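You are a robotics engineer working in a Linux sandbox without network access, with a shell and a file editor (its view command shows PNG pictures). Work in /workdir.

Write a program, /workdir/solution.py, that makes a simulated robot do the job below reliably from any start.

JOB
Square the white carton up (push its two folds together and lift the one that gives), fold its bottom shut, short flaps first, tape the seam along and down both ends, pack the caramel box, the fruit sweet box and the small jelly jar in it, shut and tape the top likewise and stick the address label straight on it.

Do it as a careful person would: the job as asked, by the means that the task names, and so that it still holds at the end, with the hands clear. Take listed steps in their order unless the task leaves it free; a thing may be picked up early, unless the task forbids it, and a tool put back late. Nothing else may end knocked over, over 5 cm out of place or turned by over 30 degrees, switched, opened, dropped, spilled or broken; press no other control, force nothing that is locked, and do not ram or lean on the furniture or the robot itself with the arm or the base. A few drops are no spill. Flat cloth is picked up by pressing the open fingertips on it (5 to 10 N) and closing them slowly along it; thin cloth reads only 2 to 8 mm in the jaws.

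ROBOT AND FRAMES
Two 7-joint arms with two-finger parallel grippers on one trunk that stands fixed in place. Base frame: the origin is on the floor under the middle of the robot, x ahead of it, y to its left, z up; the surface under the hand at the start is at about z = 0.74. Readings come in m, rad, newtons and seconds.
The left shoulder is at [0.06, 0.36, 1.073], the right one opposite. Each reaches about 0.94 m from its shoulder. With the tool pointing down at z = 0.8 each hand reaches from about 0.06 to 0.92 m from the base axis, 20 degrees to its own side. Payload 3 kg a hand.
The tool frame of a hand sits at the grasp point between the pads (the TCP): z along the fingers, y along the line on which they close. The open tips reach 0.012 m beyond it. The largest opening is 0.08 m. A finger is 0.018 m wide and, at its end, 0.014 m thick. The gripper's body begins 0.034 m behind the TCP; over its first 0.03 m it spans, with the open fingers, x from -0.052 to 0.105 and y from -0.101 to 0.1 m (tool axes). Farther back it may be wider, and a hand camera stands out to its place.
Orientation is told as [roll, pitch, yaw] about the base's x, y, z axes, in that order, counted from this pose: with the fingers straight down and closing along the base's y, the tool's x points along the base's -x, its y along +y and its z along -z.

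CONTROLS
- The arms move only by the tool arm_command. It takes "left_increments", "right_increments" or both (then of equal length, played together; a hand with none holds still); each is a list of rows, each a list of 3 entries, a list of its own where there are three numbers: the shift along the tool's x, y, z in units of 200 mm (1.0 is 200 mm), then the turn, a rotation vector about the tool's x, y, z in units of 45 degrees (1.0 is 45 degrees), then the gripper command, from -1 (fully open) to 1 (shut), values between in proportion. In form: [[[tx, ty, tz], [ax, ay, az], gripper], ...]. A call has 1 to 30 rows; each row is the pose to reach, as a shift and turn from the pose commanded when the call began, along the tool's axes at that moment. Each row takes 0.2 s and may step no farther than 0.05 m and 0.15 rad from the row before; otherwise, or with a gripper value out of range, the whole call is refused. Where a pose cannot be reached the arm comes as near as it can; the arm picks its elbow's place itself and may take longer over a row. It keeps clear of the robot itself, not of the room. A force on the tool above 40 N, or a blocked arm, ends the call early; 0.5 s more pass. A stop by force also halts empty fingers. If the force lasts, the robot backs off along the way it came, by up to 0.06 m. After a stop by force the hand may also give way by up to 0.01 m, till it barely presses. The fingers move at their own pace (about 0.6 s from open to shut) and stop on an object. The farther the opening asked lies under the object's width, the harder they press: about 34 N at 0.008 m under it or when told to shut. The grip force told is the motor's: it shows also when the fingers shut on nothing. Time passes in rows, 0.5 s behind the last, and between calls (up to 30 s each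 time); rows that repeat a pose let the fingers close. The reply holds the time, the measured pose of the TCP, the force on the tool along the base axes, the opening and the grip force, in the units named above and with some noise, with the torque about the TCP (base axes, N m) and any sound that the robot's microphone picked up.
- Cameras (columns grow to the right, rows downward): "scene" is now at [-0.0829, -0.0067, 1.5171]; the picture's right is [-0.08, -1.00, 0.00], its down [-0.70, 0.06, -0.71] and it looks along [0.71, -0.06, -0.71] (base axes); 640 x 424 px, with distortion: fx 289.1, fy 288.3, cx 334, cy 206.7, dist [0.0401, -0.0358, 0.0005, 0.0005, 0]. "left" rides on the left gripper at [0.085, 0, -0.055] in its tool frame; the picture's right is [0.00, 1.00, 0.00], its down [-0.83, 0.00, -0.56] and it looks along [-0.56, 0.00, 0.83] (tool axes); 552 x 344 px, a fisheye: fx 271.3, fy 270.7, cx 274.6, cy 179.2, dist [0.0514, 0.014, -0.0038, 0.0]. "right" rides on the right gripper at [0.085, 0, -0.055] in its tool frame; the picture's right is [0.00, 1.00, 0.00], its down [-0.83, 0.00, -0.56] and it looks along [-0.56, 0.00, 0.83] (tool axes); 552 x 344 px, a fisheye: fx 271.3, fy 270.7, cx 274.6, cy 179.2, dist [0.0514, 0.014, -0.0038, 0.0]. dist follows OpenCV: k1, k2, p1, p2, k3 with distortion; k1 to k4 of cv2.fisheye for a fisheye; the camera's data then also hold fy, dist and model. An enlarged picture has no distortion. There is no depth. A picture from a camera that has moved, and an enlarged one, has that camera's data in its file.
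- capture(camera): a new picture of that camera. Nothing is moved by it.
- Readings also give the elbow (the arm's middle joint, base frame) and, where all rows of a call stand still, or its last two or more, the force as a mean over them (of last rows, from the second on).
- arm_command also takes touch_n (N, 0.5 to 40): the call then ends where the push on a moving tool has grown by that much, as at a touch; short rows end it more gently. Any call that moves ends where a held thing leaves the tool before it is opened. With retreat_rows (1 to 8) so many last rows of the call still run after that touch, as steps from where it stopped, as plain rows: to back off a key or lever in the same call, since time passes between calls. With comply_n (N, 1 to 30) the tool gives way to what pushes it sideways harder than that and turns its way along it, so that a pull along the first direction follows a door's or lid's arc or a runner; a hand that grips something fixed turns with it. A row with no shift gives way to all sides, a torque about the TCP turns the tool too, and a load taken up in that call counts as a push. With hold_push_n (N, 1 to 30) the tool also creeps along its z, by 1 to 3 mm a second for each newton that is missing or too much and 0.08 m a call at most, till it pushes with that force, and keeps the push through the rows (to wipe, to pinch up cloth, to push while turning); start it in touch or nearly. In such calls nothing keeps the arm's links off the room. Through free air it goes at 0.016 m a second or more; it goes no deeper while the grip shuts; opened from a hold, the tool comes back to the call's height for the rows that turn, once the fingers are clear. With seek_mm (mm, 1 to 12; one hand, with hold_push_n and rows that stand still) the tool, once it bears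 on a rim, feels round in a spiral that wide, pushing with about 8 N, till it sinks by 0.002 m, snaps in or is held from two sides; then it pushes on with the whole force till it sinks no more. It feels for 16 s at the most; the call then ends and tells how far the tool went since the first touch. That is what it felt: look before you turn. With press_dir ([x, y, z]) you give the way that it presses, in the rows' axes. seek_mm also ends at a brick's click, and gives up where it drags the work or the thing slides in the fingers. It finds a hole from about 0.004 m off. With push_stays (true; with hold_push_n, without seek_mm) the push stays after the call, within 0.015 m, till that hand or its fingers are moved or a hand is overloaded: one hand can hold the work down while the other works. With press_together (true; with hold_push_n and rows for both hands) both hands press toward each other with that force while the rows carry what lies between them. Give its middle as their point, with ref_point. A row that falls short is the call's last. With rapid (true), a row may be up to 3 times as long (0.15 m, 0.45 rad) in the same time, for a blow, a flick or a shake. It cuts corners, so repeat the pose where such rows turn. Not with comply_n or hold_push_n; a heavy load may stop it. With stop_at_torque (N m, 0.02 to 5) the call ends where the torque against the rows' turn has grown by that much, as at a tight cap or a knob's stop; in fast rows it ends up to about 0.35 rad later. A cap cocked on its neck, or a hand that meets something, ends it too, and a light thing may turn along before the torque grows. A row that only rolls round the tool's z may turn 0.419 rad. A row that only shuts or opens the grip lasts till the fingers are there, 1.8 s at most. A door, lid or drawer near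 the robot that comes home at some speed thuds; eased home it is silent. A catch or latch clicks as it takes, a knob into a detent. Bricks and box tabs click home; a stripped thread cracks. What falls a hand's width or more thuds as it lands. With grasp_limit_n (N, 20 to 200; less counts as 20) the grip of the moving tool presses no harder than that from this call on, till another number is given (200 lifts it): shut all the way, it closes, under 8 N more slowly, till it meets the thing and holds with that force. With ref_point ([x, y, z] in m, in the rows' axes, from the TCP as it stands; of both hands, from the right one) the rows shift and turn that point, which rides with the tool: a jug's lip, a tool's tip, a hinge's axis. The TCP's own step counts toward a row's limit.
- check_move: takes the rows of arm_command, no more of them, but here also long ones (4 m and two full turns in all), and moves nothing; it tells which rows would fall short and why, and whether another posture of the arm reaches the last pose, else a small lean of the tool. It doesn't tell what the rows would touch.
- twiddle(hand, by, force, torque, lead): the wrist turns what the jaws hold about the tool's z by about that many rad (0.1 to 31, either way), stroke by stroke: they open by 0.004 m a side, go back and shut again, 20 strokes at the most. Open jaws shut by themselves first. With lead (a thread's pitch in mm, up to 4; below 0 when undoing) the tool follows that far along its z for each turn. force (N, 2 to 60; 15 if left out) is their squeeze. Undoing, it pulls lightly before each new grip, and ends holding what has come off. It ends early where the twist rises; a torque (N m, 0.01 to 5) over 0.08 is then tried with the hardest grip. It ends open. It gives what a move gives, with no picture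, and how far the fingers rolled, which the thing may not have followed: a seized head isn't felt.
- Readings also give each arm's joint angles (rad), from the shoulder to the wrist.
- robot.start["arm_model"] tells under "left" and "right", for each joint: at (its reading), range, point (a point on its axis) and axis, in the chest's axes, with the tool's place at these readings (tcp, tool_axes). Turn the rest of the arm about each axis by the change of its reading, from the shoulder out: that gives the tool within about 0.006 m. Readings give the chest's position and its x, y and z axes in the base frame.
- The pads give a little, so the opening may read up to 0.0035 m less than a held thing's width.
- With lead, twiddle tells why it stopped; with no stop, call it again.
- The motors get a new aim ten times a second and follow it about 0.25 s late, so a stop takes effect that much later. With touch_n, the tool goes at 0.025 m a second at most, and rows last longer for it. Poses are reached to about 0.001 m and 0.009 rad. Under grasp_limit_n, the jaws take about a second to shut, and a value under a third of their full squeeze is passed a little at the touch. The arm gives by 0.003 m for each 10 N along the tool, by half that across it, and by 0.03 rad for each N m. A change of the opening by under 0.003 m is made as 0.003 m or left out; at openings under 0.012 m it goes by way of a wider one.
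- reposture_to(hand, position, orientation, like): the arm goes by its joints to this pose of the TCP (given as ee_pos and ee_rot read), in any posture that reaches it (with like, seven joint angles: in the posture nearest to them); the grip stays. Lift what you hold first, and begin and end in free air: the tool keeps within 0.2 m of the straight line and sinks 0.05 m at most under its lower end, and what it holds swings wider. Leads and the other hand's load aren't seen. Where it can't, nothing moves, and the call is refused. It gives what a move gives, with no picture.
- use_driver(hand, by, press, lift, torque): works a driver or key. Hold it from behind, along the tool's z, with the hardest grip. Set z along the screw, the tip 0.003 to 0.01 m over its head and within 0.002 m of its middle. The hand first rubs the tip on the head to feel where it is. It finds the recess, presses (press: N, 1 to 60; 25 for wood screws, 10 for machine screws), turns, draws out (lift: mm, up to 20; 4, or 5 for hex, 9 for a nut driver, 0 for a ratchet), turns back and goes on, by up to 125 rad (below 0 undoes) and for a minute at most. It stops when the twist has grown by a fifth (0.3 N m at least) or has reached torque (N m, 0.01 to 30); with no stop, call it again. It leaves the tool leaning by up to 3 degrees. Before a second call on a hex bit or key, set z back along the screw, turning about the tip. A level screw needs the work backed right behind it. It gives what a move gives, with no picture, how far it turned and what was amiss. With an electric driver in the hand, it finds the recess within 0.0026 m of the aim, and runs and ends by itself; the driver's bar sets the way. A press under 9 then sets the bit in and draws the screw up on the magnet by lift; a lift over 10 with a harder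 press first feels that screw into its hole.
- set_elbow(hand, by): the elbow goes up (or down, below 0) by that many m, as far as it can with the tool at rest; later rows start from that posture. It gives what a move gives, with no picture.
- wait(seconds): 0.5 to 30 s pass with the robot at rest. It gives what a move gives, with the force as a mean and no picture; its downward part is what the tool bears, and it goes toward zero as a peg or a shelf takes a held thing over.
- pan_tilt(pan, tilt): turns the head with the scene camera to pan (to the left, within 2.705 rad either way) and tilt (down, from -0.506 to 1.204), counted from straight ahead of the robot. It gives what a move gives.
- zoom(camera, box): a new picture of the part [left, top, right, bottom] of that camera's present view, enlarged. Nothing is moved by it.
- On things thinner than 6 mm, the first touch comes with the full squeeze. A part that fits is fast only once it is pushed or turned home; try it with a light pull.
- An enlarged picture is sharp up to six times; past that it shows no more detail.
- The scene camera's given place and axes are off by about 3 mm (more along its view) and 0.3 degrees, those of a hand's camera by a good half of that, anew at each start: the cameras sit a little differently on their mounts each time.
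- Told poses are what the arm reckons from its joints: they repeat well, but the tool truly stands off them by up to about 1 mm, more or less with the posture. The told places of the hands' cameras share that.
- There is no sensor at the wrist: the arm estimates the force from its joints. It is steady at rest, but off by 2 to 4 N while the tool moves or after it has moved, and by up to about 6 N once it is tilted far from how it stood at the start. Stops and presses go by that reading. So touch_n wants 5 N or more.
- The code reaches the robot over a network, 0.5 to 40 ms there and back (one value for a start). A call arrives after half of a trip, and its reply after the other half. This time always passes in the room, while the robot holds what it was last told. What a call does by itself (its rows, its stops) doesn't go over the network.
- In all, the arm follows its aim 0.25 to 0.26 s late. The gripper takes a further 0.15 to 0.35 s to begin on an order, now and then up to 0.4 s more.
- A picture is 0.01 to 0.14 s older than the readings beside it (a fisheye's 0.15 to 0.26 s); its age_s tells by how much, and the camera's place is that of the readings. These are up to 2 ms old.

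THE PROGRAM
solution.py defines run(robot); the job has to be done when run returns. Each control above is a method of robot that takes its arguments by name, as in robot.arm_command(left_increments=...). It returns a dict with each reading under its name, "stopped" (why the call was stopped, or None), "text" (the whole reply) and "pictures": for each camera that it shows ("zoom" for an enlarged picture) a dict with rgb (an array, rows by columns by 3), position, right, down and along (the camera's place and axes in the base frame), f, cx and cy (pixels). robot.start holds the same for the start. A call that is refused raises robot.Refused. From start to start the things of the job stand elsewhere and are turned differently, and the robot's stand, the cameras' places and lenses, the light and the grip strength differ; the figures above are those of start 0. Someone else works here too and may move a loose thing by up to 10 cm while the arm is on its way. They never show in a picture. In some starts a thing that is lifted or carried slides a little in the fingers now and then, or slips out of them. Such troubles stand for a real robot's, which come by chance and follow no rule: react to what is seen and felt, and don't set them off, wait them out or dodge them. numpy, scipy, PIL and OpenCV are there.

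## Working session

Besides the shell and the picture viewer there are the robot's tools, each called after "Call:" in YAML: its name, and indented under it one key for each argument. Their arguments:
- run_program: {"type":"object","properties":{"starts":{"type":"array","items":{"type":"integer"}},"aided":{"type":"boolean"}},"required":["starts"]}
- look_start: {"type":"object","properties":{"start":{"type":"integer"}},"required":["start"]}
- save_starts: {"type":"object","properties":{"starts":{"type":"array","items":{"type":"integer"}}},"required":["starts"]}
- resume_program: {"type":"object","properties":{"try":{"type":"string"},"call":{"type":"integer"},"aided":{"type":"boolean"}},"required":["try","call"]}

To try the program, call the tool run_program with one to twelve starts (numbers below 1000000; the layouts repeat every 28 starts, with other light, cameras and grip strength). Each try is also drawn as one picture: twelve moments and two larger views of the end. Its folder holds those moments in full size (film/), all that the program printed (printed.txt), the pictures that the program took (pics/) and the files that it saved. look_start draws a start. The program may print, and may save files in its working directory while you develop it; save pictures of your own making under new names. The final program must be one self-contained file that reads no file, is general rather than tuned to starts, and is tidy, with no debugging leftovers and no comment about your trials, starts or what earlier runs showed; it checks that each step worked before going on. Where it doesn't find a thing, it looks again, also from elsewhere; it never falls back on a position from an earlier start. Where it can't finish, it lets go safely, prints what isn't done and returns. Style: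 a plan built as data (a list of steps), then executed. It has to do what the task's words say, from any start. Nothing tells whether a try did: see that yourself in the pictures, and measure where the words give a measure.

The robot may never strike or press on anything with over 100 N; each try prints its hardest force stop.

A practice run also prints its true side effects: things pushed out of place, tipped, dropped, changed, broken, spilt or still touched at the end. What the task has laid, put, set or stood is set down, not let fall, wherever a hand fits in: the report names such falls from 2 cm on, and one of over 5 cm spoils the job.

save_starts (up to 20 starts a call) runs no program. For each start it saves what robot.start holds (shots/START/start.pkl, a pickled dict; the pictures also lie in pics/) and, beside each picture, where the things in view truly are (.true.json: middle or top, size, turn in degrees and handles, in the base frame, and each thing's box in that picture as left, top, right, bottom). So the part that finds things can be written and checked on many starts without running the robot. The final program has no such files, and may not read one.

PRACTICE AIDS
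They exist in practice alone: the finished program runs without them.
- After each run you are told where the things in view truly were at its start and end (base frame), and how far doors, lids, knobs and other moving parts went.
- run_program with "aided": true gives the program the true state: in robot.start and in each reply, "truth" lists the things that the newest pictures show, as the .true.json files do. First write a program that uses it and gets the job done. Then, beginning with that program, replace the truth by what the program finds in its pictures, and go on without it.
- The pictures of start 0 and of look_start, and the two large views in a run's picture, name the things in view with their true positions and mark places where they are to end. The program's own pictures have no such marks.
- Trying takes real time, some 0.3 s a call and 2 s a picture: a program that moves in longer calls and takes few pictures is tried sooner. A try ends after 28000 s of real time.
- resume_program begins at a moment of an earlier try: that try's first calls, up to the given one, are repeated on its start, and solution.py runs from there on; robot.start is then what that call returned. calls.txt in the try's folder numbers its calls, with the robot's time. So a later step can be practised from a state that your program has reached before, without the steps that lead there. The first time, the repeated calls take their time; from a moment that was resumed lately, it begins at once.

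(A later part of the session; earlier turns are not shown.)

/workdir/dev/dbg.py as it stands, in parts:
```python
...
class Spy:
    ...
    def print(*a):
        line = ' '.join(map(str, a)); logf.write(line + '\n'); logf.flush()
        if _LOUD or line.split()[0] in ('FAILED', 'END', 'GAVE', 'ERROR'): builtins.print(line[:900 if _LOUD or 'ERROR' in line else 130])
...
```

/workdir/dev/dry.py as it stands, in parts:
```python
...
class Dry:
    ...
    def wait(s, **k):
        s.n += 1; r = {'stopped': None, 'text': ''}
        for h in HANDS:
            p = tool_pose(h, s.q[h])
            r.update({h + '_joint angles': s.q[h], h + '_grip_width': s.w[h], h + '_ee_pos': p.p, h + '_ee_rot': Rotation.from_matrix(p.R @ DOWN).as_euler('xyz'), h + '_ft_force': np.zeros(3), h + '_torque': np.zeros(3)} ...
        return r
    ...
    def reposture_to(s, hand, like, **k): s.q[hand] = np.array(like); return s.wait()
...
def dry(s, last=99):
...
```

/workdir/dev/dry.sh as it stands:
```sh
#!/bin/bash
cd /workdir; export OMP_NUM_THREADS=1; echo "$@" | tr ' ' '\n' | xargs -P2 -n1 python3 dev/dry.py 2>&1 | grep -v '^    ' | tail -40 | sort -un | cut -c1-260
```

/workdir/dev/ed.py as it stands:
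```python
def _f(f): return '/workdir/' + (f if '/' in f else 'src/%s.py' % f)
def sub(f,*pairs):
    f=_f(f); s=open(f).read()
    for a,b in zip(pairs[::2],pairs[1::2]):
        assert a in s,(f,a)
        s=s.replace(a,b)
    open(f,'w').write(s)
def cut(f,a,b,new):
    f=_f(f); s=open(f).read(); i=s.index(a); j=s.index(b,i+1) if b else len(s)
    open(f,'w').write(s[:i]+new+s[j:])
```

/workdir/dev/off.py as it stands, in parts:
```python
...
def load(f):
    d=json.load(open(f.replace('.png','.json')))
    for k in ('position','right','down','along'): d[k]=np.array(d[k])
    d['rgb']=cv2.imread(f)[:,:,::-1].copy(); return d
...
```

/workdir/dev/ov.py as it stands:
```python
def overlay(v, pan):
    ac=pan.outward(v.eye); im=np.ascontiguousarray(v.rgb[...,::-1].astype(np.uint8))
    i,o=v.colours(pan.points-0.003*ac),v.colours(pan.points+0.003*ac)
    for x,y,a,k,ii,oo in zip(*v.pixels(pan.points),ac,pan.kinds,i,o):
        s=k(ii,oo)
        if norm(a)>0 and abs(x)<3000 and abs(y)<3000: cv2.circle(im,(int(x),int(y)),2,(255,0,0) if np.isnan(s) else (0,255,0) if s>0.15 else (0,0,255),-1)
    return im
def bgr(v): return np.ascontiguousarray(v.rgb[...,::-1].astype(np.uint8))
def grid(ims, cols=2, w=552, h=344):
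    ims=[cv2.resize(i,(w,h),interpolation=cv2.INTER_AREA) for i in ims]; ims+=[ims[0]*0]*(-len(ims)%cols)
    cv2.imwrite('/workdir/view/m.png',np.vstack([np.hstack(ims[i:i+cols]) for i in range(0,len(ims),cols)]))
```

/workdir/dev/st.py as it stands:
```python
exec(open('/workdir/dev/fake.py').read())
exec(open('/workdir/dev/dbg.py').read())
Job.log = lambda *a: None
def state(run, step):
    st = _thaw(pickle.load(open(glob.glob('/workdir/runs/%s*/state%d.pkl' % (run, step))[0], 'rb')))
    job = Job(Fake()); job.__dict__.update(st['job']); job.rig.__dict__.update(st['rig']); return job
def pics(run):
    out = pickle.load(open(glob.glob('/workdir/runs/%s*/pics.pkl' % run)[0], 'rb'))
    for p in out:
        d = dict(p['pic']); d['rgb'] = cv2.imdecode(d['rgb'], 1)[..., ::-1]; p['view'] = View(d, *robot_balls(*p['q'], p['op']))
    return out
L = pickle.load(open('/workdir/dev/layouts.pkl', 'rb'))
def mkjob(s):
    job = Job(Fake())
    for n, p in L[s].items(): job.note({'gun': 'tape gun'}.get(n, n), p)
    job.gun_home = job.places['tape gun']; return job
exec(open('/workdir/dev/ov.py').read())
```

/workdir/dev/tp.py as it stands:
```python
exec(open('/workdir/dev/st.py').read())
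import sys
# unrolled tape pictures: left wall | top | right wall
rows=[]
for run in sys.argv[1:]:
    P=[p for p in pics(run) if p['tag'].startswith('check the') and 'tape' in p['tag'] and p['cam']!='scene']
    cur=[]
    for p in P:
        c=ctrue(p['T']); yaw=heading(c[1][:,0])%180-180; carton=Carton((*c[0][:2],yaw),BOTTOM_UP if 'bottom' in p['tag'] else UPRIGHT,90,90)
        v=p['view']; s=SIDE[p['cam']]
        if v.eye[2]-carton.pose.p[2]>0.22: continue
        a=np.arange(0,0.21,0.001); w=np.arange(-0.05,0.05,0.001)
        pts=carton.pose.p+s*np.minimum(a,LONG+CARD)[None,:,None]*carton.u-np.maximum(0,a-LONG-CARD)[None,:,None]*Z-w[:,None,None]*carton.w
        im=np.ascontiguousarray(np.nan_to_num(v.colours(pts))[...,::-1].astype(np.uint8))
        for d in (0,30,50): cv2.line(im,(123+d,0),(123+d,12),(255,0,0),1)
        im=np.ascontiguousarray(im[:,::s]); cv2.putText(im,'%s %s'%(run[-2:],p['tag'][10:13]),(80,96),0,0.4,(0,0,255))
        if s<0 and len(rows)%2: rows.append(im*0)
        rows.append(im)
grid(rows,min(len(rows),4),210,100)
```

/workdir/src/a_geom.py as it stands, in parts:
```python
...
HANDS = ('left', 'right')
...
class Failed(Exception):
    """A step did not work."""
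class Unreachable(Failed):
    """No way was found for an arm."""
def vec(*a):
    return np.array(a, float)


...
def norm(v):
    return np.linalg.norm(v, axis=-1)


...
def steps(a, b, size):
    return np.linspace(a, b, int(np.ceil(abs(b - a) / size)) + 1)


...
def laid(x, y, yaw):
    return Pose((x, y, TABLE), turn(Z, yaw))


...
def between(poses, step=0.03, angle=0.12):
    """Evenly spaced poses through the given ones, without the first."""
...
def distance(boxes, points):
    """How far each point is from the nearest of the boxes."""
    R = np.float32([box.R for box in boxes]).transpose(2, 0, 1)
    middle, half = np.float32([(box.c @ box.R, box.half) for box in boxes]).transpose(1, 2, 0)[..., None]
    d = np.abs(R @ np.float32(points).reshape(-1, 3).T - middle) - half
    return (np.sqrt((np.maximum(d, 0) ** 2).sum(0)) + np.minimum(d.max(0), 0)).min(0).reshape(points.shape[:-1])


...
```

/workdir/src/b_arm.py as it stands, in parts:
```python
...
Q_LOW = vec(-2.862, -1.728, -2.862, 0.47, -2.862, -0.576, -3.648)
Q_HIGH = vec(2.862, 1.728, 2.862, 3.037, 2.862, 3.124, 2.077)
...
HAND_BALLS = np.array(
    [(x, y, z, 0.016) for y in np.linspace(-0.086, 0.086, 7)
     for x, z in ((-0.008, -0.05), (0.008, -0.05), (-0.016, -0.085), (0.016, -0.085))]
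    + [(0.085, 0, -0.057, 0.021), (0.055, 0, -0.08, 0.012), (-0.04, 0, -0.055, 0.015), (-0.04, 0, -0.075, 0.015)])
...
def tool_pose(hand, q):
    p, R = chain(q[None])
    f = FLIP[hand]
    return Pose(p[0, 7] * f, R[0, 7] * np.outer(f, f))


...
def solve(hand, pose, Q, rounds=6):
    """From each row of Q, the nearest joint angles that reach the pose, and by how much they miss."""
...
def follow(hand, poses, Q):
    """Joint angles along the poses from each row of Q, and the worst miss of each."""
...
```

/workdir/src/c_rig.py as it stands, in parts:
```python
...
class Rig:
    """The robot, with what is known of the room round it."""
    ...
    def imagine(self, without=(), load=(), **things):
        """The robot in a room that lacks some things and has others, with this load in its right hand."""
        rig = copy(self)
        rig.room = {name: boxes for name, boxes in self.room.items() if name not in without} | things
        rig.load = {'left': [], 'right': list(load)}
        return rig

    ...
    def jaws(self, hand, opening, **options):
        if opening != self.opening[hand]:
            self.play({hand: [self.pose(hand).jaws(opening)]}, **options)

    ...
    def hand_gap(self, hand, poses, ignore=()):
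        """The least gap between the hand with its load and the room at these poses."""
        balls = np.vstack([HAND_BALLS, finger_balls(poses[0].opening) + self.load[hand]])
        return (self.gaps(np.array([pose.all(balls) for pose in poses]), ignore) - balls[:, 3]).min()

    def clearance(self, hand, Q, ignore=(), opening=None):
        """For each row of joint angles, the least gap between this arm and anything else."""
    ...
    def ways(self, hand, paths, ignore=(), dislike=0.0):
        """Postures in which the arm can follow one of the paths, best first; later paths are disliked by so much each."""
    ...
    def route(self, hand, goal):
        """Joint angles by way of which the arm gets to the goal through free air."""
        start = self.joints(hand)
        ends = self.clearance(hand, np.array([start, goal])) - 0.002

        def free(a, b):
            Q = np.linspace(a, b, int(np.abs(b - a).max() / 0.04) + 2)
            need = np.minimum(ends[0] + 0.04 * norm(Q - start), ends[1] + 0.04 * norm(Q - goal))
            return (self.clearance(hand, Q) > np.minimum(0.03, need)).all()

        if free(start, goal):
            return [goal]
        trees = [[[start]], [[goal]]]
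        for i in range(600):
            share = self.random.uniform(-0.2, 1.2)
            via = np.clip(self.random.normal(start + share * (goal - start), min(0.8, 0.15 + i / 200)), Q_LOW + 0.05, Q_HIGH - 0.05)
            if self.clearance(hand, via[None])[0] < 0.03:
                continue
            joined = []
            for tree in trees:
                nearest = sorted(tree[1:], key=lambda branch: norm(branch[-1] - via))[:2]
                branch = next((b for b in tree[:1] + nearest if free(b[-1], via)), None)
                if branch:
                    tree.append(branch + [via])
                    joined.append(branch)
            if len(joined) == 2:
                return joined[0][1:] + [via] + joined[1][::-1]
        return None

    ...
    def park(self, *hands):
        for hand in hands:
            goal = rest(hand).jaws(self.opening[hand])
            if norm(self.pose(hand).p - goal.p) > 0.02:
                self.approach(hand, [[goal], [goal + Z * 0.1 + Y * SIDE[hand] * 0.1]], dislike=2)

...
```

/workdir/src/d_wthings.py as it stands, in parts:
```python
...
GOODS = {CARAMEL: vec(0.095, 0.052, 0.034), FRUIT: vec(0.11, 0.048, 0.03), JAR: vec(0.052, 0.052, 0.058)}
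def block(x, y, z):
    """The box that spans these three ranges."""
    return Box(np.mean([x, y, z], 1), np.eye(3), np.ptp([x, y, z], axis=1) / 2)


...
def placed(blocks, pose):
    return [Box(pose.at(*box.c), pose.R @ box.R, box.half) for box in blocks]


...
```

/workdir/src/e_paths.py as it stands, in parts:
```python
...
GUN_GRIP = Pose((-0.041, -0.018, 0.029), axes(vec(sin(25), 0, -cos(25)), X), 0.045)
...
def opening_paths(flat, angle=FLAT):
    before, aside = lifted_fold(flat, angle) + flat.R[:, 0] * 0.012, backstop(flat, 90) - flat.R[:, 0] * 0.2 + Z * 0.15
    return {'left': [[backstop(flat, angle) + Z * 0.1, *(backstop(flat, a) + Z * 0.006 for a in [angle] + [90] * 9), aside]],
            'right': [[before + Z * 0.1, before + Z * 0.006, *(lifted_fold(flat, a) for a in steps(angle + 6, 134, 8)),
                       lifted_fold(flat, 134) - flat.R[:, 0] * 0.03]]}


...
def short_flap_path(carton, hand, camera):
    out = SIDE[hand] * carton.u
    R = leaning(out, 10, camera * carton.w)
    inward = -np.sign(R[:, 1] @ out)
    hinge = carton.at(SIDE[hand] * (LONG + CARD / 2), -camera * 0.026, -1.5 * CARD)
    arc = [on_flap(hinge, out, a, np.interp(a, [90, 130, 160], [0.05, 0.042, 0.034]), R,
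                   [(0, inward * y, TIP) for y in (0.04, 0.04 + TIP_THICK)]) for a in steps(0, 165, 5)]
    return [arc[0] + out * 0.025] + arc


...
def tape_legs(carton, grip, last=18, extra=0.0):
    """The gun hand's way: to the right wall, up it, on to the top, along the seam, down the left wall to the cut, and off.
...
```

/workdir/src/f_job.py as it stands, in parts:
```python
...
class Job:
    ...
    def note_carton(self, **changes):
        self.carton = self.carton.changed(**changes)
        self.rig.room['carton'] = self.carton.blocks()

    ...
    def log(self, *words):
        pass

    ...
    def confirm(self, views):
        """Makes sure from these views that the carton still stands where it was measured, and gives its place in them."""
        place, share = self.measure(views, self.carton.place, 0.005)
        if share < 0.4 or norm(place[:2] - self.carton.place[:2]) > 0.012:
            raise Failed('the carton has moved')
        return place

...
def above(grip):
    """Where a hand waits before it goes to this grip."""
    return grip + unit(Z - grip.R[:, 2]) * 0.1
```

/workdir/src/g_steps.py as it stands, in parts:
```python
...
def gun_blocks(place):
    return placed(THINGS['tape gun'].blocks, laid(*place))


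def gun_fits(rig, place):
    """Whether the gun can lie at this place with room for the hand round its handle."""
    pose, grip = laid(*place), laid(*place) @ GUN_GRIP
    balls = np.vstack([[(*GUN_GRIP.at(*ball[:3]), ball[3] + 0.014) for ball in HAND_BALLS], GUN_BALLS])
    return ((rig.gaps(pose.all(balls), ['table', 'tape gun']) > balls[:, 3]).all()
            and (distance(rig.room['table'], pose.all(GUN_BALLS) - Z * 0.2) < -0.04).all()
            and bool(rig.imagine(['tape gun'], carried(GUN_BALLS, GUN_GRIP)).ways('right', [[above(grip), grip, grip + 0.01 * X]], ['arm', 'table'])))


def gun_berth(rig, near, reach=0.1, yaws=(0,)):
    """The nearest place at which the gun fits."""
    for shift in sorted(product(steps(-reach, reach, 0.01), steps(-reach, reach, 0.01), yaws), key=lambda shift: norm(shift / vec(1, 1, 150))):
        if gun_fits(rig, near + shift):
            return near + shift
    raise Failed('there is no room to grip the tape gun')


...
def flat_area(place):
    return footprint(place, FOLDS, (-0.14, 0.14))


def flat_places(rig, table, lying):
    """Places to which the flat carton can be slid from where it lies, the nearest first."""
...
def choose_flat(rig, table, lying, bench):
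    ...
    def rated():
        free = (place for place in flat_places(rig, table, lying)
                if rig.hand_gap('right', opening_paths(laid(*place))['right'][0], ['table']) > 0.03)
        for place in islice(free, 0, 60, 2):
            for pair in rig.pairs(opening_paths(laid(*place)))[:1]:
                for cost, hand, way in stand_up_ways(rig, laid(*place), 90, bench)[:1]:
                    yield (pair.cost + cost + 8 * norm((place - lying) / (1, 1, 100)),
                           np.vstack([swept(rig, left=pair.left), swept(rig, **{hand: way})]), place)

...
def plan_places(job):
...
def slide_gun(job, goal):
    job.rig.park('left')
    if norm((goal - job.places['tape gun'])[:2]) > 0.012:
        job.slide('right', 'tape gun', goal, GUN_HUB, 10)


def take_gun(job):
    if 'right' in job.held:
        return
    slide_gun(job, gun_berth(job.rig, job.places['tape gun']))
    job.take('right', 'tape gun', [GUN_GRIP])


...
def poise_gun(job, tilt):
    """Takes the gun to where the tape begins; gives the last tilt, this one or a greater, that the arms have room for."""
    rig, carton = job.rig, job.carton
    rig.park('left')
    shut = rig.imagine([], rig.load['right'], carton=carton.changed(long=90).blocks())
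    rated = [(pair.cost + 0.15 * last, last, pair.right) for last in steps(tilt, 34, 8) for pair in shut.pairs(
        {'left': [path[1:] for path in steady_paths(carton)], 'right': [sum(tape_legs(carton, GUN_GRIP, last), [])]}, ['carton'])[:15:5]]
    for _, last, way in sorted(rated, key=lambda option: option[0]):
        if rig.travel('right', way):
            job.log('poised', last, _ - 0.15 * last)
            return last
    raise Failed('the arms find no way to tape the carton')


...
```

Call:
resume_program:
  try: "069_start23"
  call: 180
  aided: true

```text
start 23: the program ran to its end; ended at 549 s after 76 calls; force stops 0; side effects: none; picture: runs/077_start23/film.png
truly, at the start (base frame, m): white carton middle [0.632, 0.153, 0.742], turned -80.0 degrees; caramel box middle [0.644, 0.353, 0.757], turned -37.0 degrees; white carton inside top [0.586, 0.144, 0.828], turned -80.0 degrees; fruit sweet box middle [0.562, 0.469, 0.755], turned 99.0 degrees; small jelly jar middle [0.737, 0.413, 0.769], turned -138.0 degrees; address label middle [0.741, -0.358, 0.815], turned -100.0 degrees; white carton back bottom flap middle [0.569, -0.032, 0.752], turned to 0.0 degrees (shut 90.0, open 0.0); white carton back wall middle [0.663, -0.014, 0.752], turned to 178.0 degrees (shut 90.0, open 0.0); white carton front bottom flap middle [0.538, 0.135, 0.742], turned to 0.0 degrees (shut 90.0, open 0.0); white carton left bottom flap middle [0.535, 0.171, 0.749], turned to 0.0 degrees (shut 90.0, open 0.0); white carton left wall middle [0.626, 0.187, 0.749], turned to 2.0 degrees (shut 90.0, open 0.0); white carton back top flap middle [0.758, 0.003, 0.752], turned to 0.0 degrees (shut 90.0, open 0.0); white carton front top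 flap middle [0.727, 0.17, 0.742], turned to 0.0 degrees (shut 90.0, open 0.0); white carton left top flap middle [0.717, 0.204, 0.749], turned to 0.0 degrees (shut 90.0, open 0.0); red tape gun middle [0.807, -0.164, 0.769], turned 3.0 degrees
truly, at the end (base frame, m): white carton middle [0.523, 0.053, 0.879], turned -58.0 degrees; caramel box middle [0.452, 0.686, 0.757], turned 10.0 degrees; white carton inside top [0.596, 0.099, 0.926], turned -58.0 degrees; fruit sweet box middle [0.517, 0.598, 0.755], turned -170.0 degrees; small jelly jar middle [0.76, 0.743, 0.769], turned -127.0 degrees; address label middle [0.741, -0.358, 0.815], turned -100.0 degrees; white carton right bottom flap middle [0.64, 0.032, 0.921], turned to 99.3 degrees (shut 90.0, open 0.0); white carton left bottom flap middle [0.554, 0.165, 0.918], turned to 103.8 degrees (shut 90.0, open 0.0); white carton right wall middle [0.662, -0.004, 0.879], turned to 89.1 degrees (shut 90.0, open 0.0); white carton left wall middle [0.532, 0.201, 0.879], turned to 89.1 degrees (shut 90.0, open 0.0); white carton front bottom flap middle [0.559, 0.076, 0.932], turned to 90.8 degrees (shut 90.0, open 0.0); white carton back bottom flap middle [0.634, 0.121, 0.932], turned to 90.7 degrees (shut 90.0, open 0.0); white carton right top flap middle [0.662, -0.005, 0.787], turned to -0.0 degrees (shut 90.0, open 0.0); white carton left top flap middle [0.532, 0.201, 0.787], turned to -0.0 degrees (shut 90.0, open 0.0); red tape gun middle [0.805, -0.155, 0.769], turned 3.0 degrees; white carton back wall middle [0.671, 0.144, 0.879], turned to 90.9 degrees (shut 90.0, open 0.0)
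truly, parts that move: white carton back bottom flap turns from 90 (shut) to 0 (open) degrees: 0 at the start, 0 to 90.7 on the way, 90.7 at the end; white carton back wall turns from 90 (shut) to 0 (open) degrees: 178 at the start, 90.9 to 178 on the way, 90.9 at the end; white carton front bottom flap turns from 90 (shut) to 0 (open) degrees: 0 at the start, 0 to 90.9 on the way, 90.8 at the end; white carton left bottom flap turns from 90 (shut) to 0 (open) degrees: 0 at the start, 0 to 103.8 on the way, 103.8 at the end; white carton left wall turns from 90 (shut) to 0 (open) degrees: 2 at the start, 2 to 89.1 on the way, 89.1 at the end; white carton back top flap turns from 90 (shut) to 0 (open) degrees: 0 at the start, 0 to 1.1 on the way, 1.1 at the end; white carton front top flap turns from 90 (shut) to 0 (open) degrees: 0 at the start, 0 to 1.1 on the way, 0.3 at the end; white carton left top flap turns from 90 (shut) to 0 (open) degrees: 0 at the start, 0 to 0 on the way, -0 at the end
END #256 real 190
```

```bash
cd /workdir && grep -v "^  find" runs/077_start23/log.txt | sed 's/ F \[.*//' | cut -c1-150 | head -70; python3 dev/tp.py 077
```

```text
== 11 tape the bottom #181 t=393 real 0
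#183 sight [0.595 0.094] [-58.1 -0.9 0. -0.8 -2.3 -5.4] 0.93 ERR -1,-3/-0.6 bb=42 fb=42 lb=104 rb=99 th=89.1 c=[0.596 0.097 0.879] yaw=-57.5 tilt=0.0
#187 poised 12.0 3.23
#188 in hand 0.0008 0.625
#192 confirm [0.597 0.096] [-57.4 -2. -0. 0.2 -2.7 -2.2] 0.88 ERR 1,-1/0.1 bb=42 fb=42 lb=104 rb=99 th=89.1 c=[0.596 0.097 0.879] yaw=-57.6 tilt=0.0
#194 held rol [187. -1. 20.] w=22.0 G=21 M=0.06 off [-0. -1. -2.]
#196 bear 0.0035 rol [133. 1. -52.] w=22.0 G=21 M=-0.48 off [ 0. -1. -2.]
#197 bear 0.0044 rol [130. 1. -52.] w=22.3 G=22 M=-0.59 off [-0. -0. -2.]
#198 rolled [119. -41.] rol [125. 1. -43.] w=22.9 G=20 M=-0.65 off [-1. 1. -2.]
#199 rolled [117. -21.] rol [123. 1. -24.] w=23.2 G=21 M=-0.58 off [-1. 2. -2.] of: [1.047, -6.109] heard: rip
#200 rolled [114. -2.] rol [120. 1. -4.] w=23.6 G=21 M=-0.52 off [-1. 3. -2.] of: [1.047, -6.109] heard: rip
#201 rolled [136. -1.] rol [136. 1. -1.] w=22.0 G=21 M=0.06 off [ 2. -0. -1.]
#202 rolled [129. 15.] rol [129. 1. 16.] w=22.0 G=21 M=0.06 off [ 2. -1. -1.]
#203 rolled [113. 15.] rol [113. 1. 15.] w=22.0 G=21 M=0.13 off [ 1. -1. -1.]
#204 rolled [109. 15.] rol [109. 0. 16.] w=22.0 G=21 M=0.18 off [ 2. -1. -1.]
#205 bear 0.0012 rol [111. 0. 12.] w=22.0 G=21 M=0.72 off [ 1. -1. -1.]
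#206 rolled [99. 7.] rol [97. -0. 11.] w=22.3 G=21 M=0.70 off [ 1. -2. -1.] of: [1.047, -6.109] heard: rip
#207 rolled [80. 7.] rol [77. 0. 11.] w=22.3 G=20 M=0.72 off [ 1. -1. -1.] of: [1.047, -6.283] heard: rip
#208 rolled [60. 7.] rol [58. -0. 11.] w=22.3 G=21 M=0.69 off [ 2. -2. -1.] of: [0.873, -6.283] heard: rip
#209 rolled [41. 7.] rol [38. -1. 11.] w=22.3 G=21 M=0.72 off [ 1. -2. -1.] of: [0.873, -6.283] heard: rip
#210 rolled [36. 13.] rol [36. 0. 13.] w=22.0 G=21 M=0.25 off [ 1. -1. -1.]
#215 steady 3 1.2 0.0146
#218 rolled [-6. 9.] rol [-5. 0. 13.] w=22.0 G=21 M=0.30 off [ 0. -1. -0.] 1.047, -5.411] heard: rip, rip
#219 rolled [-54. 7.] rol [-52. 1. 11.] w=22.3 G=21 M=-0.43 off [ 0. -0. -0.] 1.396, -4.887] heard: rip, rip
#220 rolled [-98. 4.] rol [-96. 0. 7.] w=22.6 G=21 M=-0.41 off [ 0. 1. -1.] 1.571, -4.538] heard: rip, rip
#221 rolled [-149. -8.] rol [-149. -0. -8.] w=22.0 G=21 M=0.52 off [ 0. -1. -1.] of: [1.571, -4.363] heard: rip
#222 bear 0.002 rol [-139. -0. -5.] w=22.0 G=21 M=0.81 off [ 0. -1. -0.]
#223 rolled [-133. -51.] rol [-133. 1. -51.] w=22.6 G=21 M=0.72 off [ 1. -2. 1.] of: [1.396, -4.712] heard: rip
#224 rolled [-129. -53.] rol [-135. 0. -50.] w=23.2 G=20 M=0.64 off [ 1. -4. -0.] f: [1.222, -5.061] heard: snap
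== 12 put the tape gun down #226 t=496 real 136
  reposture off by 0.52
  !SLIP #236 red tape gun [ 36. -17.  19.] [ 41. -17.   9.] 0.0 139
  reposture off by 0.31
  !SLIP #239 red tape gun [ 41. -17.   9.] [ 38. -18.  21.] 3.0 3
== 13 check the bottom tape #244 t=532 real 175
#252 sight [0.597 0.099] [-57.6 -0.4 1.6 -1.8 2.1 2.1] 0.76 ERR -0,0/-0.0 lb=104 rb=99 th=89.1 c=[0.597 0.098 0.879] yaw=-57.6 tilt=0.0
#254 tape 1.0952554
#256 tape 0.6351252
END #256 real 190
```

View /workdir/view/m.png

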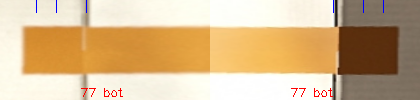

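```bash
cd /workdir && sed -n '1,400p' runs/077_start23/calls.txt | awk '$1>=182 && $1<=188 || $1>=225 && $1<=245' | tr '\n' ';'; cat > /tmp/t3.py <<'E'
exec(open('/workdir/dev/st.py').read())
job=state('069_start23',11); rig=job.rig
P=pics('077_start23')
for p in P: print(p['n'],p['cam'],np.round(p['q'][1],2))
q=np.array([p for p in P if p['n']==188][0]['q'][1])
legs=tape_legs(job.carton,GUN_GRIP,12)
tr,miss=follow('right',between(sum(legs,[])),q[None])
print(tr[0,-1].round(2),miss)
rig.reading['right_joint angles']=tr[0,-1]; rig.opening['right']=0
job.note_carton(long=90)
grip=GUN_GRIP
paths = [[above(goal), goal + Z * 0.012] for place in [job.layout.parking] for goal in [laid(*place) @ grip.jaws(0)]]
for w in rig.ways('right',paths)[:12]: print(round(w.cost,2),w.track[0].round(2), round(norm(w.track[0]-tr[0,-1]),2))
E
OMP_NUM_THREADS=1 python3 /tmp/t3.py
```

```text
182 394.9 s reposture_to;183 395.0 s capture;184 396.8 s reposture_to;185 402.6 s reposture_to;186 404.9 s reposture_to;187 407.3 s reposture_to;188 407.4 s capture;225 494.9 s arm_command;226 496.0 s arm_command;227 498.4 s reposture_to;228 500.2 s reposture_to;229 501.8 s reposture_to;230 503.2 s reposture_to;231 505.6 s reposture_to;232 508.0 s reposture_to;233 509.5 s reposture_to;234 511.2 s reposture_to;235 512.8 s reposture_to;236 514.3 s reposture_to;237 516.7 s reposture_to;238 519.1 s reposture_to;239 521.5 s reposture_to;240 525.6 s arm_command;241 526.7 s arm_command;242 529.0 s arm_command;243 530.9 s arm_command;244 532.5 s arm_command;245 534.7 s reposture_to;183 left [-0.09  0.66  0.32  1.84 -0.82  0.31 -2.33]
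188 right [-0.94  1.1   1.4   1.86 -1.73  0.16  0.99]
191 left [-0.94  1.1   1.4   1.86 -1.74  0.16  1.  ]
192 scene [-0.94  1.1   1.4   1.86 -1.74  0.16  1.  ]
251 left [ 0.12 -0.    0.58  1.79  0.    1.36  0.  ]
252 right [ 0.12 -0.    0.58  1.79  0.    1.36  0.  ]
254 left [ 0.12 -0.    0.58  1.79  0.    1.36  0.  ]
256 right [-0.05  0.64  0.52  1.28 -0.1   1.33 -1.72]
[ 0.22  0.92  1.22  1.71 -2.21  1.25  1.28] [0.0002]
0.48 [-0.3   0.74  0.58  1.81 -1.09  0.44 -2.17] 3.81
0.48 [-0.22  0.7   0.49  1.82 -1.    0.39 -2.21] 3.89
0.48 [-0.38  0.78  0.69  1.8  -1.18  0.49 -2.13] 3.73
0.48 [-0.13  0.67  0.39  1.83 -0.89  0.35 -2.27] 4.0
0.48 [-0.47  0.84  0.8   1.79 -1.29  0.57 -2.09] 3.66
0.49 [-0.05  0.65  0.29  1.85 -0.79  0.31 -2.33] 4.12
0.49 [-0.56  0.93  0.93  1.78 -1.4   0.66 -2.07] 3.59
0.5 [-0.62  1.    1.03  1.78 -1.49  0.74 -2.06] 3.56
0.5 [ 0.07  0.63  0.17  1.86 -0.64  0.27 -2.42] 4.28
0.51 [ 0.15  0.62  0.09  1.88 -0.52  0.24 -2.5 ] 4.43
0.51 [-0.7   1.15  1.18  1.78 -1.63  0.88 -2.05] 3.54
0.52 [ 0.23  0.62  0.01  1.89 -0.4   0.22 -2.59] 4.57
```

```bash
cd /workdir && cat dev/dry.py dev/dry_stubs.py; cat dev/offl.py | head -12
```

```text
# kinematic dry run with perfect perception: python3 dev/dry.py layouts...
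exec(open('/workdir/dev/st.py').read())
class Dry:
    Refused = KeyError
    def __init__(s):
        s.q = {'left': vec(0.113, -0.248, 0.145, 2.403, 0.044, 0.983, 0.229), 'right': vec(0.257, 0.113, 0.099, 2.033, -0.014, 0.995, 0.361)}; s.w = {h: 0.08 for h in HANDS}; s.n = 0; s.tag = ''; s.now = {}
    def wait(s, **k):
        s.n += 1; r = {'stopped': None, 'text': ''}
        for h in HANDS:
            p = tool_pose(h, s.q[h])
            r.update({h + '_joint angles': s.q[h], h + '_grip_width': s.w[h], h + '_ee_pos': p.p, h + '_ee_rot': Rotation.from_matrix(p.R @ DOWN).as_euler('xyz'), h + '_ft_force': np.zeros(3), h + '_torque': np.zeros(3)})
        return r
    def check_move(s, **k): return {'text': ''}
    def reposture_to(s, hand, like, **k): s.q[hand] = np.array(like); return s.wait()
    def arm_command(s, **k):
        for h in HANDS:
            rows = k.get(h + '_increments')
            if rows:
                if s.tag == 'open the carton' and k.get('touch_n') == 8: rows = rows[:len(rows) * 3 // 4]
                if s.tag == 'open the carton' and k.get('hold_push_n', 0) > 17: rows = [[np.array(t) + np.array(k['press_dir']) * 0.015, a, g] for t, a, g in rows]
                p = last = tool_pose(h, s.q[h]); P = [p @ Pose(np.array(t) * 0.2, Rotation.from_rotvec(np.array(a) * 45, degrees=True).as_matrix()) for t, a, g in rows]
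                for x in P:
                    if norm(x.p - last.p) > 0.05 or Rotation.from_matrix(last.R.T @ x.R).magnitude() > 0.15: s.out.append('ROW!%s' % s.tag)
                    last = x
                tr, miss = follow(h, P, s.q[h][None]); s.q[h] = tr[0, -1]
                if miss[0] > 0.004: s.out.append('MISS %s %s %.3f' % (s.tag, h, miss[0]))
                w = (1 - rows[-1][2]) * 0.04
                if w > 0: s.w[h] = w
                elif 'grasp_limit_n' in k:
                    near = [n for n in LOADS if n in s.job.rig.room and distance(s.job.rig.room[n], p.p[None])[0] < 0.005]
                    s.w[h] = LOADS[near[0]].width if near else 0.003
        return s.wait()
Rig.view = lambda s, *a: s.views.setdefault(a[0])
def fit(views, model, guess, *a): return np.array(guess, float), 1.0
def _find(job, name, *a): job.note(name, job.places.get(name, job.truth[name])); return True
Job.find = _find
for n in ('gunlog', 'labellog', 'goodslog', 'stucklog'): setattr(Job, n, lambda j: '')
exec(open('/workdir/dev/dry_stubs.py').read())
def dry(s, last=99):
    r = Dry(); job = r.job = Job(r); job.truth = {{'gun': 'tape gun'}.get(n, n): p for n, p in L[s % 28].items()}; out = r.out = []
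    if s >= 28:
        g = np.random.default_rng(s); job.truth = {n: p + g.normal(0, 1, 3) * (0.004, 0.004, 0.7) for n, p in job.truth.items()}
    job.log = lambda *a: out.append(' '.join(' '.join(map(str, a[1:])).split()).replace('[ ', '[').replace('. ', ' ').replace('.]', ']')) if a[0] in ('places', 'benches', 'pushed') else out.append(a[1][0].upper()) if a[0] == 'spots' else None
    t = time.time()
    for step in PLAN[:last + 1]:
        r.tag = step.what; t1 = time.time()
        if step.action.__name__ in SKIP: continue
        try: step.action(job, *step.arguments)
        except Failed as e: out.append('FAILED %s: %s %s' % (step.what, e, [f.name for f in _tb.extract_tb(e.__traceback__)][2:6])); break
        if time.time() - t1 > 15: out.append('(%s %.0fs)' % (step.what[:9], time.time() - t1))
    print(s, *out, '#%d %.0fs' % (r.n, time.time() - t), flush=True)
    return job
if __name__ == '__main__':
    for s in map(int, sys.argv[1:]): dry(s, int(os.environ.get('LAST', 99)))
SKIP = ['check_tape']
def bear(job, aimed, pose, way, face): job.rig.play({'right': between([aimed, pose])}, aimed); return pose, 0
import json, glob, pickle, os, sys, time
exec(''.join(open(f).read() for f in sorted(glob.glob('/workdir/src/*.py'))))
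np.set_printoptions(suppress=True, linewidth=200)
from PIL import Image
def loadpic(f):
    d = json.load(open(f[:-4] + '.json')); d['rgb'] = np.array(Image.open(f).convert('RGB')); return d
def robot_balls(ql, qr, op=(0.08, 0.08)):
    B = [body(h, np.array(q)[None], finger_balls(o)) for h, q, o in zip(HANDS, (ql, qr), op)]
    return np.vstack([b[0][0] for b in B]), np.hstack([b[1] for b in B])
def startview(s, cam='scene'):
    d = pickle.load(open(f'/workdir/shots/{s}/start.pkl', 'rb'))
    return View(d['pictures'][cam], *robot_balls(d['left_joint angles'], d['right_joint angles']))
```

```bash
cd /workdir && cat > /tmp/e.py <<'E'
exec(open('/workdir/dev/ed.py').read())
sub('dev/dry.py',"h + '_torque': np.zeros(3)}","h + '_torque': np.zeros(3), h + '_grasp_force': s.G}",
"s.tag = ''; s.now = {}","s.tag = ''; s.now = {}; s.G = 21; s.trav = 0; s.tilt = 0",
"    def reposture_to(s, hand, like, **k): s.q[hand] = np.array(like); return s.wait()",
"""    def reposture_to(s, hand, like, **k):
        s.trav += norm((s.q[hand] - like)[:6]); s.q[hand] = np.array(like)
        if s.job.rig.load[hand]: s.tilt = max(s.tilt, np.degrees(np.arccos(-tool_pose(hand, s.q[hand]).R[2, 2])))
        return s.wait()""",
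"'#%d %.0fs' % (r.n, time.time() - t)","'#%d %.0frad %.0fdeg %.0fs' % (r.n, r.trav, r.tilt, time.time() - t)",
"    t = time.time()\n","    t = time.time(); r.G = 21 + 10 * (s % 2)\n",
"if a[0] in ('places', 'benches', 'pushed')","if a[0] in os.environ.get('TAGS', 'poised').split()")
sub('g_steps',"job.log('poised', last, _ - 0.15 * last)","job.log('poised', round(last), round(_ - 0.15 * last, 1))")
E
python3 /tmp/e.py; time dev/dry.sh 0 1 2 3 23 12
cat > /tmp/e.py <<'E'
exec(open('/workdir/dev/ed.py').read())
cut('c_rig',"            share = self.random.uniform(-0.2, 1.2)","            if self.clearance(hand, via[None])[0] < 0.03","""            via = start + np.clip(self.random.uniform(-0.4, 1.4), 0, 1) * (goal - start)
            via = solve(hand, tool_pose(hand, via) + self.random.normal(0.12 * Z, 0.05), via[None])[0][0]
            via = np.clip(self.random.normal(via, min(0.8, i / 250)), Q_LOW + 0.05, Q_HIGH - 0.05)
""")
E
python3 /tmp/e.py;  time dev/dry.sh 0 1 2 3 23 12
```

```text
0 (choose wh 18s) C F 12 2.0 12 1.6 #417 122rad 99deg 44s
1 (choose wh 19s) J C F 22 2.0 22 1.6 #488 154rad 106deg 48s
2 (choose wh 20s) J C F 12 2.0 12 2.4 #487 147rad 86deg 51s
3 (choose wh 18s) J C F 22 2.0 22 1.6 #476 148rad 94deg 47s
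12 FAILED choose where to work: there is no place where both arms can work on the carton [] #4 2rad 0deg 18s
23 (choose wh 22s) J C F 28 2.0 22 1.6 #404 125rad 118deg 44s
0 (choose wh 18s) C F 12 2.0 12 1.6 #413 125rad 68deg 42s
1 (choose wh 18s) J C F 22 2.0 22 1.6 #487 152rad 68deg 45s
2 (choose wh 19s) J C F 12 2.0 12 2.4 #494 148rad 68deg 46s
3 (choose wh 17s) J C F 22 2.0 22 1.6 #475 143rad 77deg 44s
12 FAILED choose where to work: there is no place where both arms can work on the carton [] #4 2rad 0deg 17s
23 (choose wh 22s) J C F 28 2.0 22 1.6 #406 127rad 72deg 44s
real	2m20.208s
user	4m11.700s
sys	0m0.779s

real	2m13.462s
user	3m58.768s
sys	0m0.452s
```

```bash
cd /workdir && cat > /tmp/t3.py <<'E'
exec(open('/workdir/dev/st.py').read())
job=mkjob(int(sys.argv[1])); 
for k,v in job.places.items(): print(k,v.round(3))
job.log=lambda *a: print(*a)
_p=Rig.pairs; cnt=[0]
def pairs(s,paths,ig=()):
    r=_p(s,paths,ig); cnt.append(round(r[0].cost,1) if r else [len(s.ways(h,paths[h],['arm',*ig])) for h in HANDS]); return r
Rig.pairs=pairs
_r=rehearse
def rehearse(rig,place):
    cnt.clear(); c=_r(rig,place); print(place.round(3),'tape gun' in rig.room,' '.join(map(str,cnt))); cnt.clear(); return c
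try: plan_places(job)
except Failed as e: print(e, cnt)
E
OMP_NUM_THREADS=1 python3 /tmp/t3.py 12
```

```text
table [ 0.855  0.245 12.159]
flat carton [  0.652   0.291 -78.   ]
leaflet [ 0.954  0.324 12.848]
tape gun [ 0.763 -0.068 12.   ]
label [ 0.68  -0.219 12.   ]
fruit sweet box [  0.606   0.634 -84.   ]
caramel box [ 0.473  0.517 18.   ]
jelly jar [  0.766   0.535 -62.   ]
[  0.619   0.067 -57.   ] False [53, 0]
[  0.625   0.042 -57.   ] False [65, 0]
[  0.619   0.067 -53.   ] False 2.2 1.5 0.6 0.6 0.4 0.8 0.7 0.6 2.6 1.7 0.6 0.4
[  0.625   0.042 -53.   ] False [35, 0]
[  0.614   0.091 -57.   ] False [57, 0]
[  0.639   0.071 -57.   ] False 2.2 1.9 0.6 1.1 0.4 0.8 0.7 0.6 2.4 1.6 0.7 0.4
benches 12.7 inf
there is no place where both arms can work on the carton [[68, 0], [69, 0], [72, 0], [68, 0], [69, 0], [68, 0], [52, 0], [69, 0], [73, 0], [66, 0], [52, 0], [70, 0], [67, 0], [70, 0], [69, 0], [56, 0], [74, 0], [73, 0], [73, 0], [67, 0], [57, 0], [70, 0], [72, 0], [51, 0], [68, 0], [55, 0], [75, 0], [52, 0], [73, 0], [68, 0]]
```

```bash
cd /workdir && cat > /tmp/t4.py <<'E'
exec(open('/workdir/dev/st.py').read())
job=mkjob(12)
table, lying, home = laid(*job.places['table']), job.places['flat carton'], job.places['tape gun']
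rig = job.rig.imagine([*GOODS, 'flat carton', 'tape gun'])
berth=gun_berth(rig,home); bench=vec(0.639,0.071,-57)
work = (placed([block((-0.2, 0.28), (-0.11, 0.11), (0, 0.3))], laid(*bench)) + placed([block((-0.3, 0.3), (-0.05, 0.5), (0, 0.02))], laid(*home)))
parking = gun_berth(rig.imagine(work=work), berth, 0.4, (0, 40, -40, 80))
wg=lambda place: rig.imagine(**{'tape gun': gun_blocks(place)})
clear = next((place for place in flat_places(wg(home), table, lying) if distance(gun_blocks(berth), flat_area(place)).min() > 0.025), lying)
print(berth,parking,clear)
r=wg(parking)
for k,place in enumerate(flat_places(r,table,clear)):
    if k%6: continue
    P=opening_paths(laid(*place))['right']
    print(k,place.round(3),round(r.hand_gap('right',P[0],['table']),3),len(r.ways('right',P,['arm'])),len(rig.ways('right',P,['arm'])), len(r.pairs(opening_paths(laid(*place)))))
E
OMP_NUM_THREADS=1 python3 /tmp/t4.py
```

```text
[ 0.733 -0.008 12.   ] [ 0.903 -0.248 12.   ] [  0.6312   0.3679 -78.    ]
0 [  0.631   0.368 -78.   ] 0.125 0 0 0
6 [  0.651   0.357 -78.   ] 0.111 0 0 0
12 [  0.642   0.401 -78.   ] 0.155 0 0 0
18 [  0.669   0.361 -78.   ] 0.113 0 0 0
24 [  0.672   0.346 -78.   ] 0.098 0 0 0
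30 [  0.605   0.408 -78.   ] 0.17 0 0 0
36 [  0.577   0.371 -78.   ] 0.14 0 0 0
42 [  0.644   0.31  -78.   ] 0.066 0 0 0
48 [  0.661   0.314 -78.   ] 0.066 0 0 0
54 [  0.673   0.423 -78.   ] 0.155 0 0 0
60 [  0.7     0.383 -78.   ] 0.137 0 0 0
66 [  0.616   0.44  -78.   ] 0.2 0 0 0
72 [  0.63    0.292 -78.   ] 0.051 0 0 0
78 [  0.567   0.415 -78.   ] 0.185 0 0 0
84 [  0.572   0.31  -78.   ] 0.081 38 38 64
90 [  0.633   0.277 -78.   ] 0.036 0 0 0
96 [  0.698   0.306 -78.   ] 0.063 0 0 0
102 [  0.684   0.288 -78.   ] 0.042 0 0 0
108 [  0.578   0.281 -78.   ] 0.051 40 40 64
114 [  0.653   0.266 -78.   ] 0.021 0 0 0
120 [  0.619   0.259 -78.   ] 0.021 41 41 64
126 [  0.581   0.266 -78.   ] 0.036 41 41 64
132 [  0.656   0.252 -78.   ] 0.007 0 0 0
138 [  0.622   0.245 -78.   ] 0.007 41 41 64
144 [  0.541   0.455 -78.   ] 0.229 0 0 0
150 [  0.659   0.237 -78.   ] -0.008 0 0 0
156 [  0.725   0.267 -78.   ] 0.027 0 0 0
162 [  0.569   0.491 -78.   ] 0.241 0 0 0
168 [  0.662   0.223 -78.   ] -0.017 0 0 0
174 [  0.591   0.223 -78.   ] -0.008 0 0 0
180 [  0.566   0.506 -78.   ] 0.241 0 0 0
186 [  0.666   0.208 -78.   ] -0.026 0 0 0
192 [  0.648   0.205 -78.   ] -0.029 0 0 0
198 [  0.631   0.535 -78.   ] 0.171 0 0 0
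204 [  0.597   0.194 -78.   ] -0.03 0 0 0
210 [  0.652   0.19  -78.   ] -0.035 0 0 0
216 [  0.703   0.201 -78.   ] -0.014 0 0 0
222 [  0.737   0.209 -78.   ] -0.014 0 0 0
228 [  0.655   0.176 -78.   ] -0.035 0 0 0
234 [  0.556   0.549 -78.   ] 0.24 0 0 0
240 [  0.74    0.194 -78.   ] -0.027 0 0 0
246 [  0.658   0.161 -78.   ] -0.035 0 0 0
252 [  0.606   0.15  -78.   ] -0.035 0 0 0
```

```bash
cd /workdir && cat > /tmp/e.py <<'E'
exec(open('/workdir/dev/ed.py').read())
sub('g_steps',"islice(free, 0, 60, 2)","islice(free, 0, None, 2)",
"def gun_fits(rig, place):","def gun_fits(rig, place, margin=0.014):","ball[3] + 0.014) for ball in HAND_BALLS","ball[3] + margin) for ball in HAND_BALLS",
"raise Failed('there is no room to grip the tape gun')","raise Unreachable('there is no room to grip the tape gun')",
"    slide_gun(job, gun_berth(job.rig, job.places['tape gun']))\n","""    job.rig.park('left')
    if not gun_fits(job.rig, job.places['tape gun'], 0.014 if job.tries else 0.007):
        with suppress(Unreachable):
            slide_gun(job, gun_berth(job.rig, job.places['tape gun']))
""")
sub('f_job',"if share < 0.4 or norm(place[:2] - self.carton.place[:2]) > 0.012:","if share < 0.4 - 0.04 * self.tries or norm(place[:2] - self.carton.place[:2]) > 0.012 + 0.005 * self.tries:")
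sub('e_paths',"steps(0, 165, 5)","steps(0, 155, 5)")
E
python3 /tmp/e.py; cat dev/ov.py; cat > /tmp/t4.py <<'E'
exec(open('/workdir/dev/st.py').read())
ims=[]
for run in ('069_start10','069_start2'):
    P=pics(run+'/../'+run) if 0 else pics(run)
    sel=[p for p in P if 'label' in p['tag']]
    print([(p['n'],p['cam'],p['tag'][:5]) for p in sel])
    if not ims:
        ims=[p for p in P if 'caramel' in p['tag'] and p['cam']=='right'][:1]+sel
        ims=[cv2.resize(np.uint8(p['view'].rgb[...,::-1]),(414,258)) for p in ims][:9]
        ims+= [ims[0]*0]*(9-len(ims))
cv2.imwrite('/workdir/view/m.png',np.vstack([np.hstack(ims[i:i+3]) for i in (0,3,6)]))
E
python3 /tmp/t4.py
```

```text
def overlay(v, pan):
    ac=pan.outward(v.eye); im=np.ascontiguousarray(v.rgb[...,::-1].astype(np.uint8))
    i,o=v.colours(pan.points-0.003*ac),v.colours(pan.points+0.003*ac)
    for x,y,a,k,ii,oo in zip(*v.pixels(pan.points),ac,pan.kinds,i,o):
        s=k(ii,oo)
        if norm(a)>0 and abs(x)<3000 and abs(y)<3000: cv2.circle(im,(int(x),int(y)),2,(255,0,0) if np.isnan(s) else (0,255,0) if s>0.15 else (0,0,255),-1)
    return im
def bgr(v): return np.ascontiguousarray(v.rgb[...,::-1].astype(np.uint8))
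def grid(ims, cols=2, w=552, h=344):
    ims=[cv2.resize(i,(w,h),interpolation=cv2.INTER_AREA) for i in ims]; ims+=[ims[0]*0]*(-len(ims)%cols)
    cv2.imwrite('/workdir/view/m.png',np.vstack([np.hstack(ims[i:i+cols]) for i in range(0,len(ims),cols)]))
[(484, 'right', 'take '), (490, 'left', 'stick'), (497, 'scene', 'stick'), (498, 'scene', 'stick'), (499, 'right', 'stick'), (527, 'left', 'press'), (528, 'right', 'press')]
[(466, 'right', 'take '), (472, 'left', 'stick'), (477, 'scene', 'stick'), (478, 'scene', 'stick'), (479, 'right', 'stick'), (507, 'left', 'press'), (508, 'right', 'press')]
```

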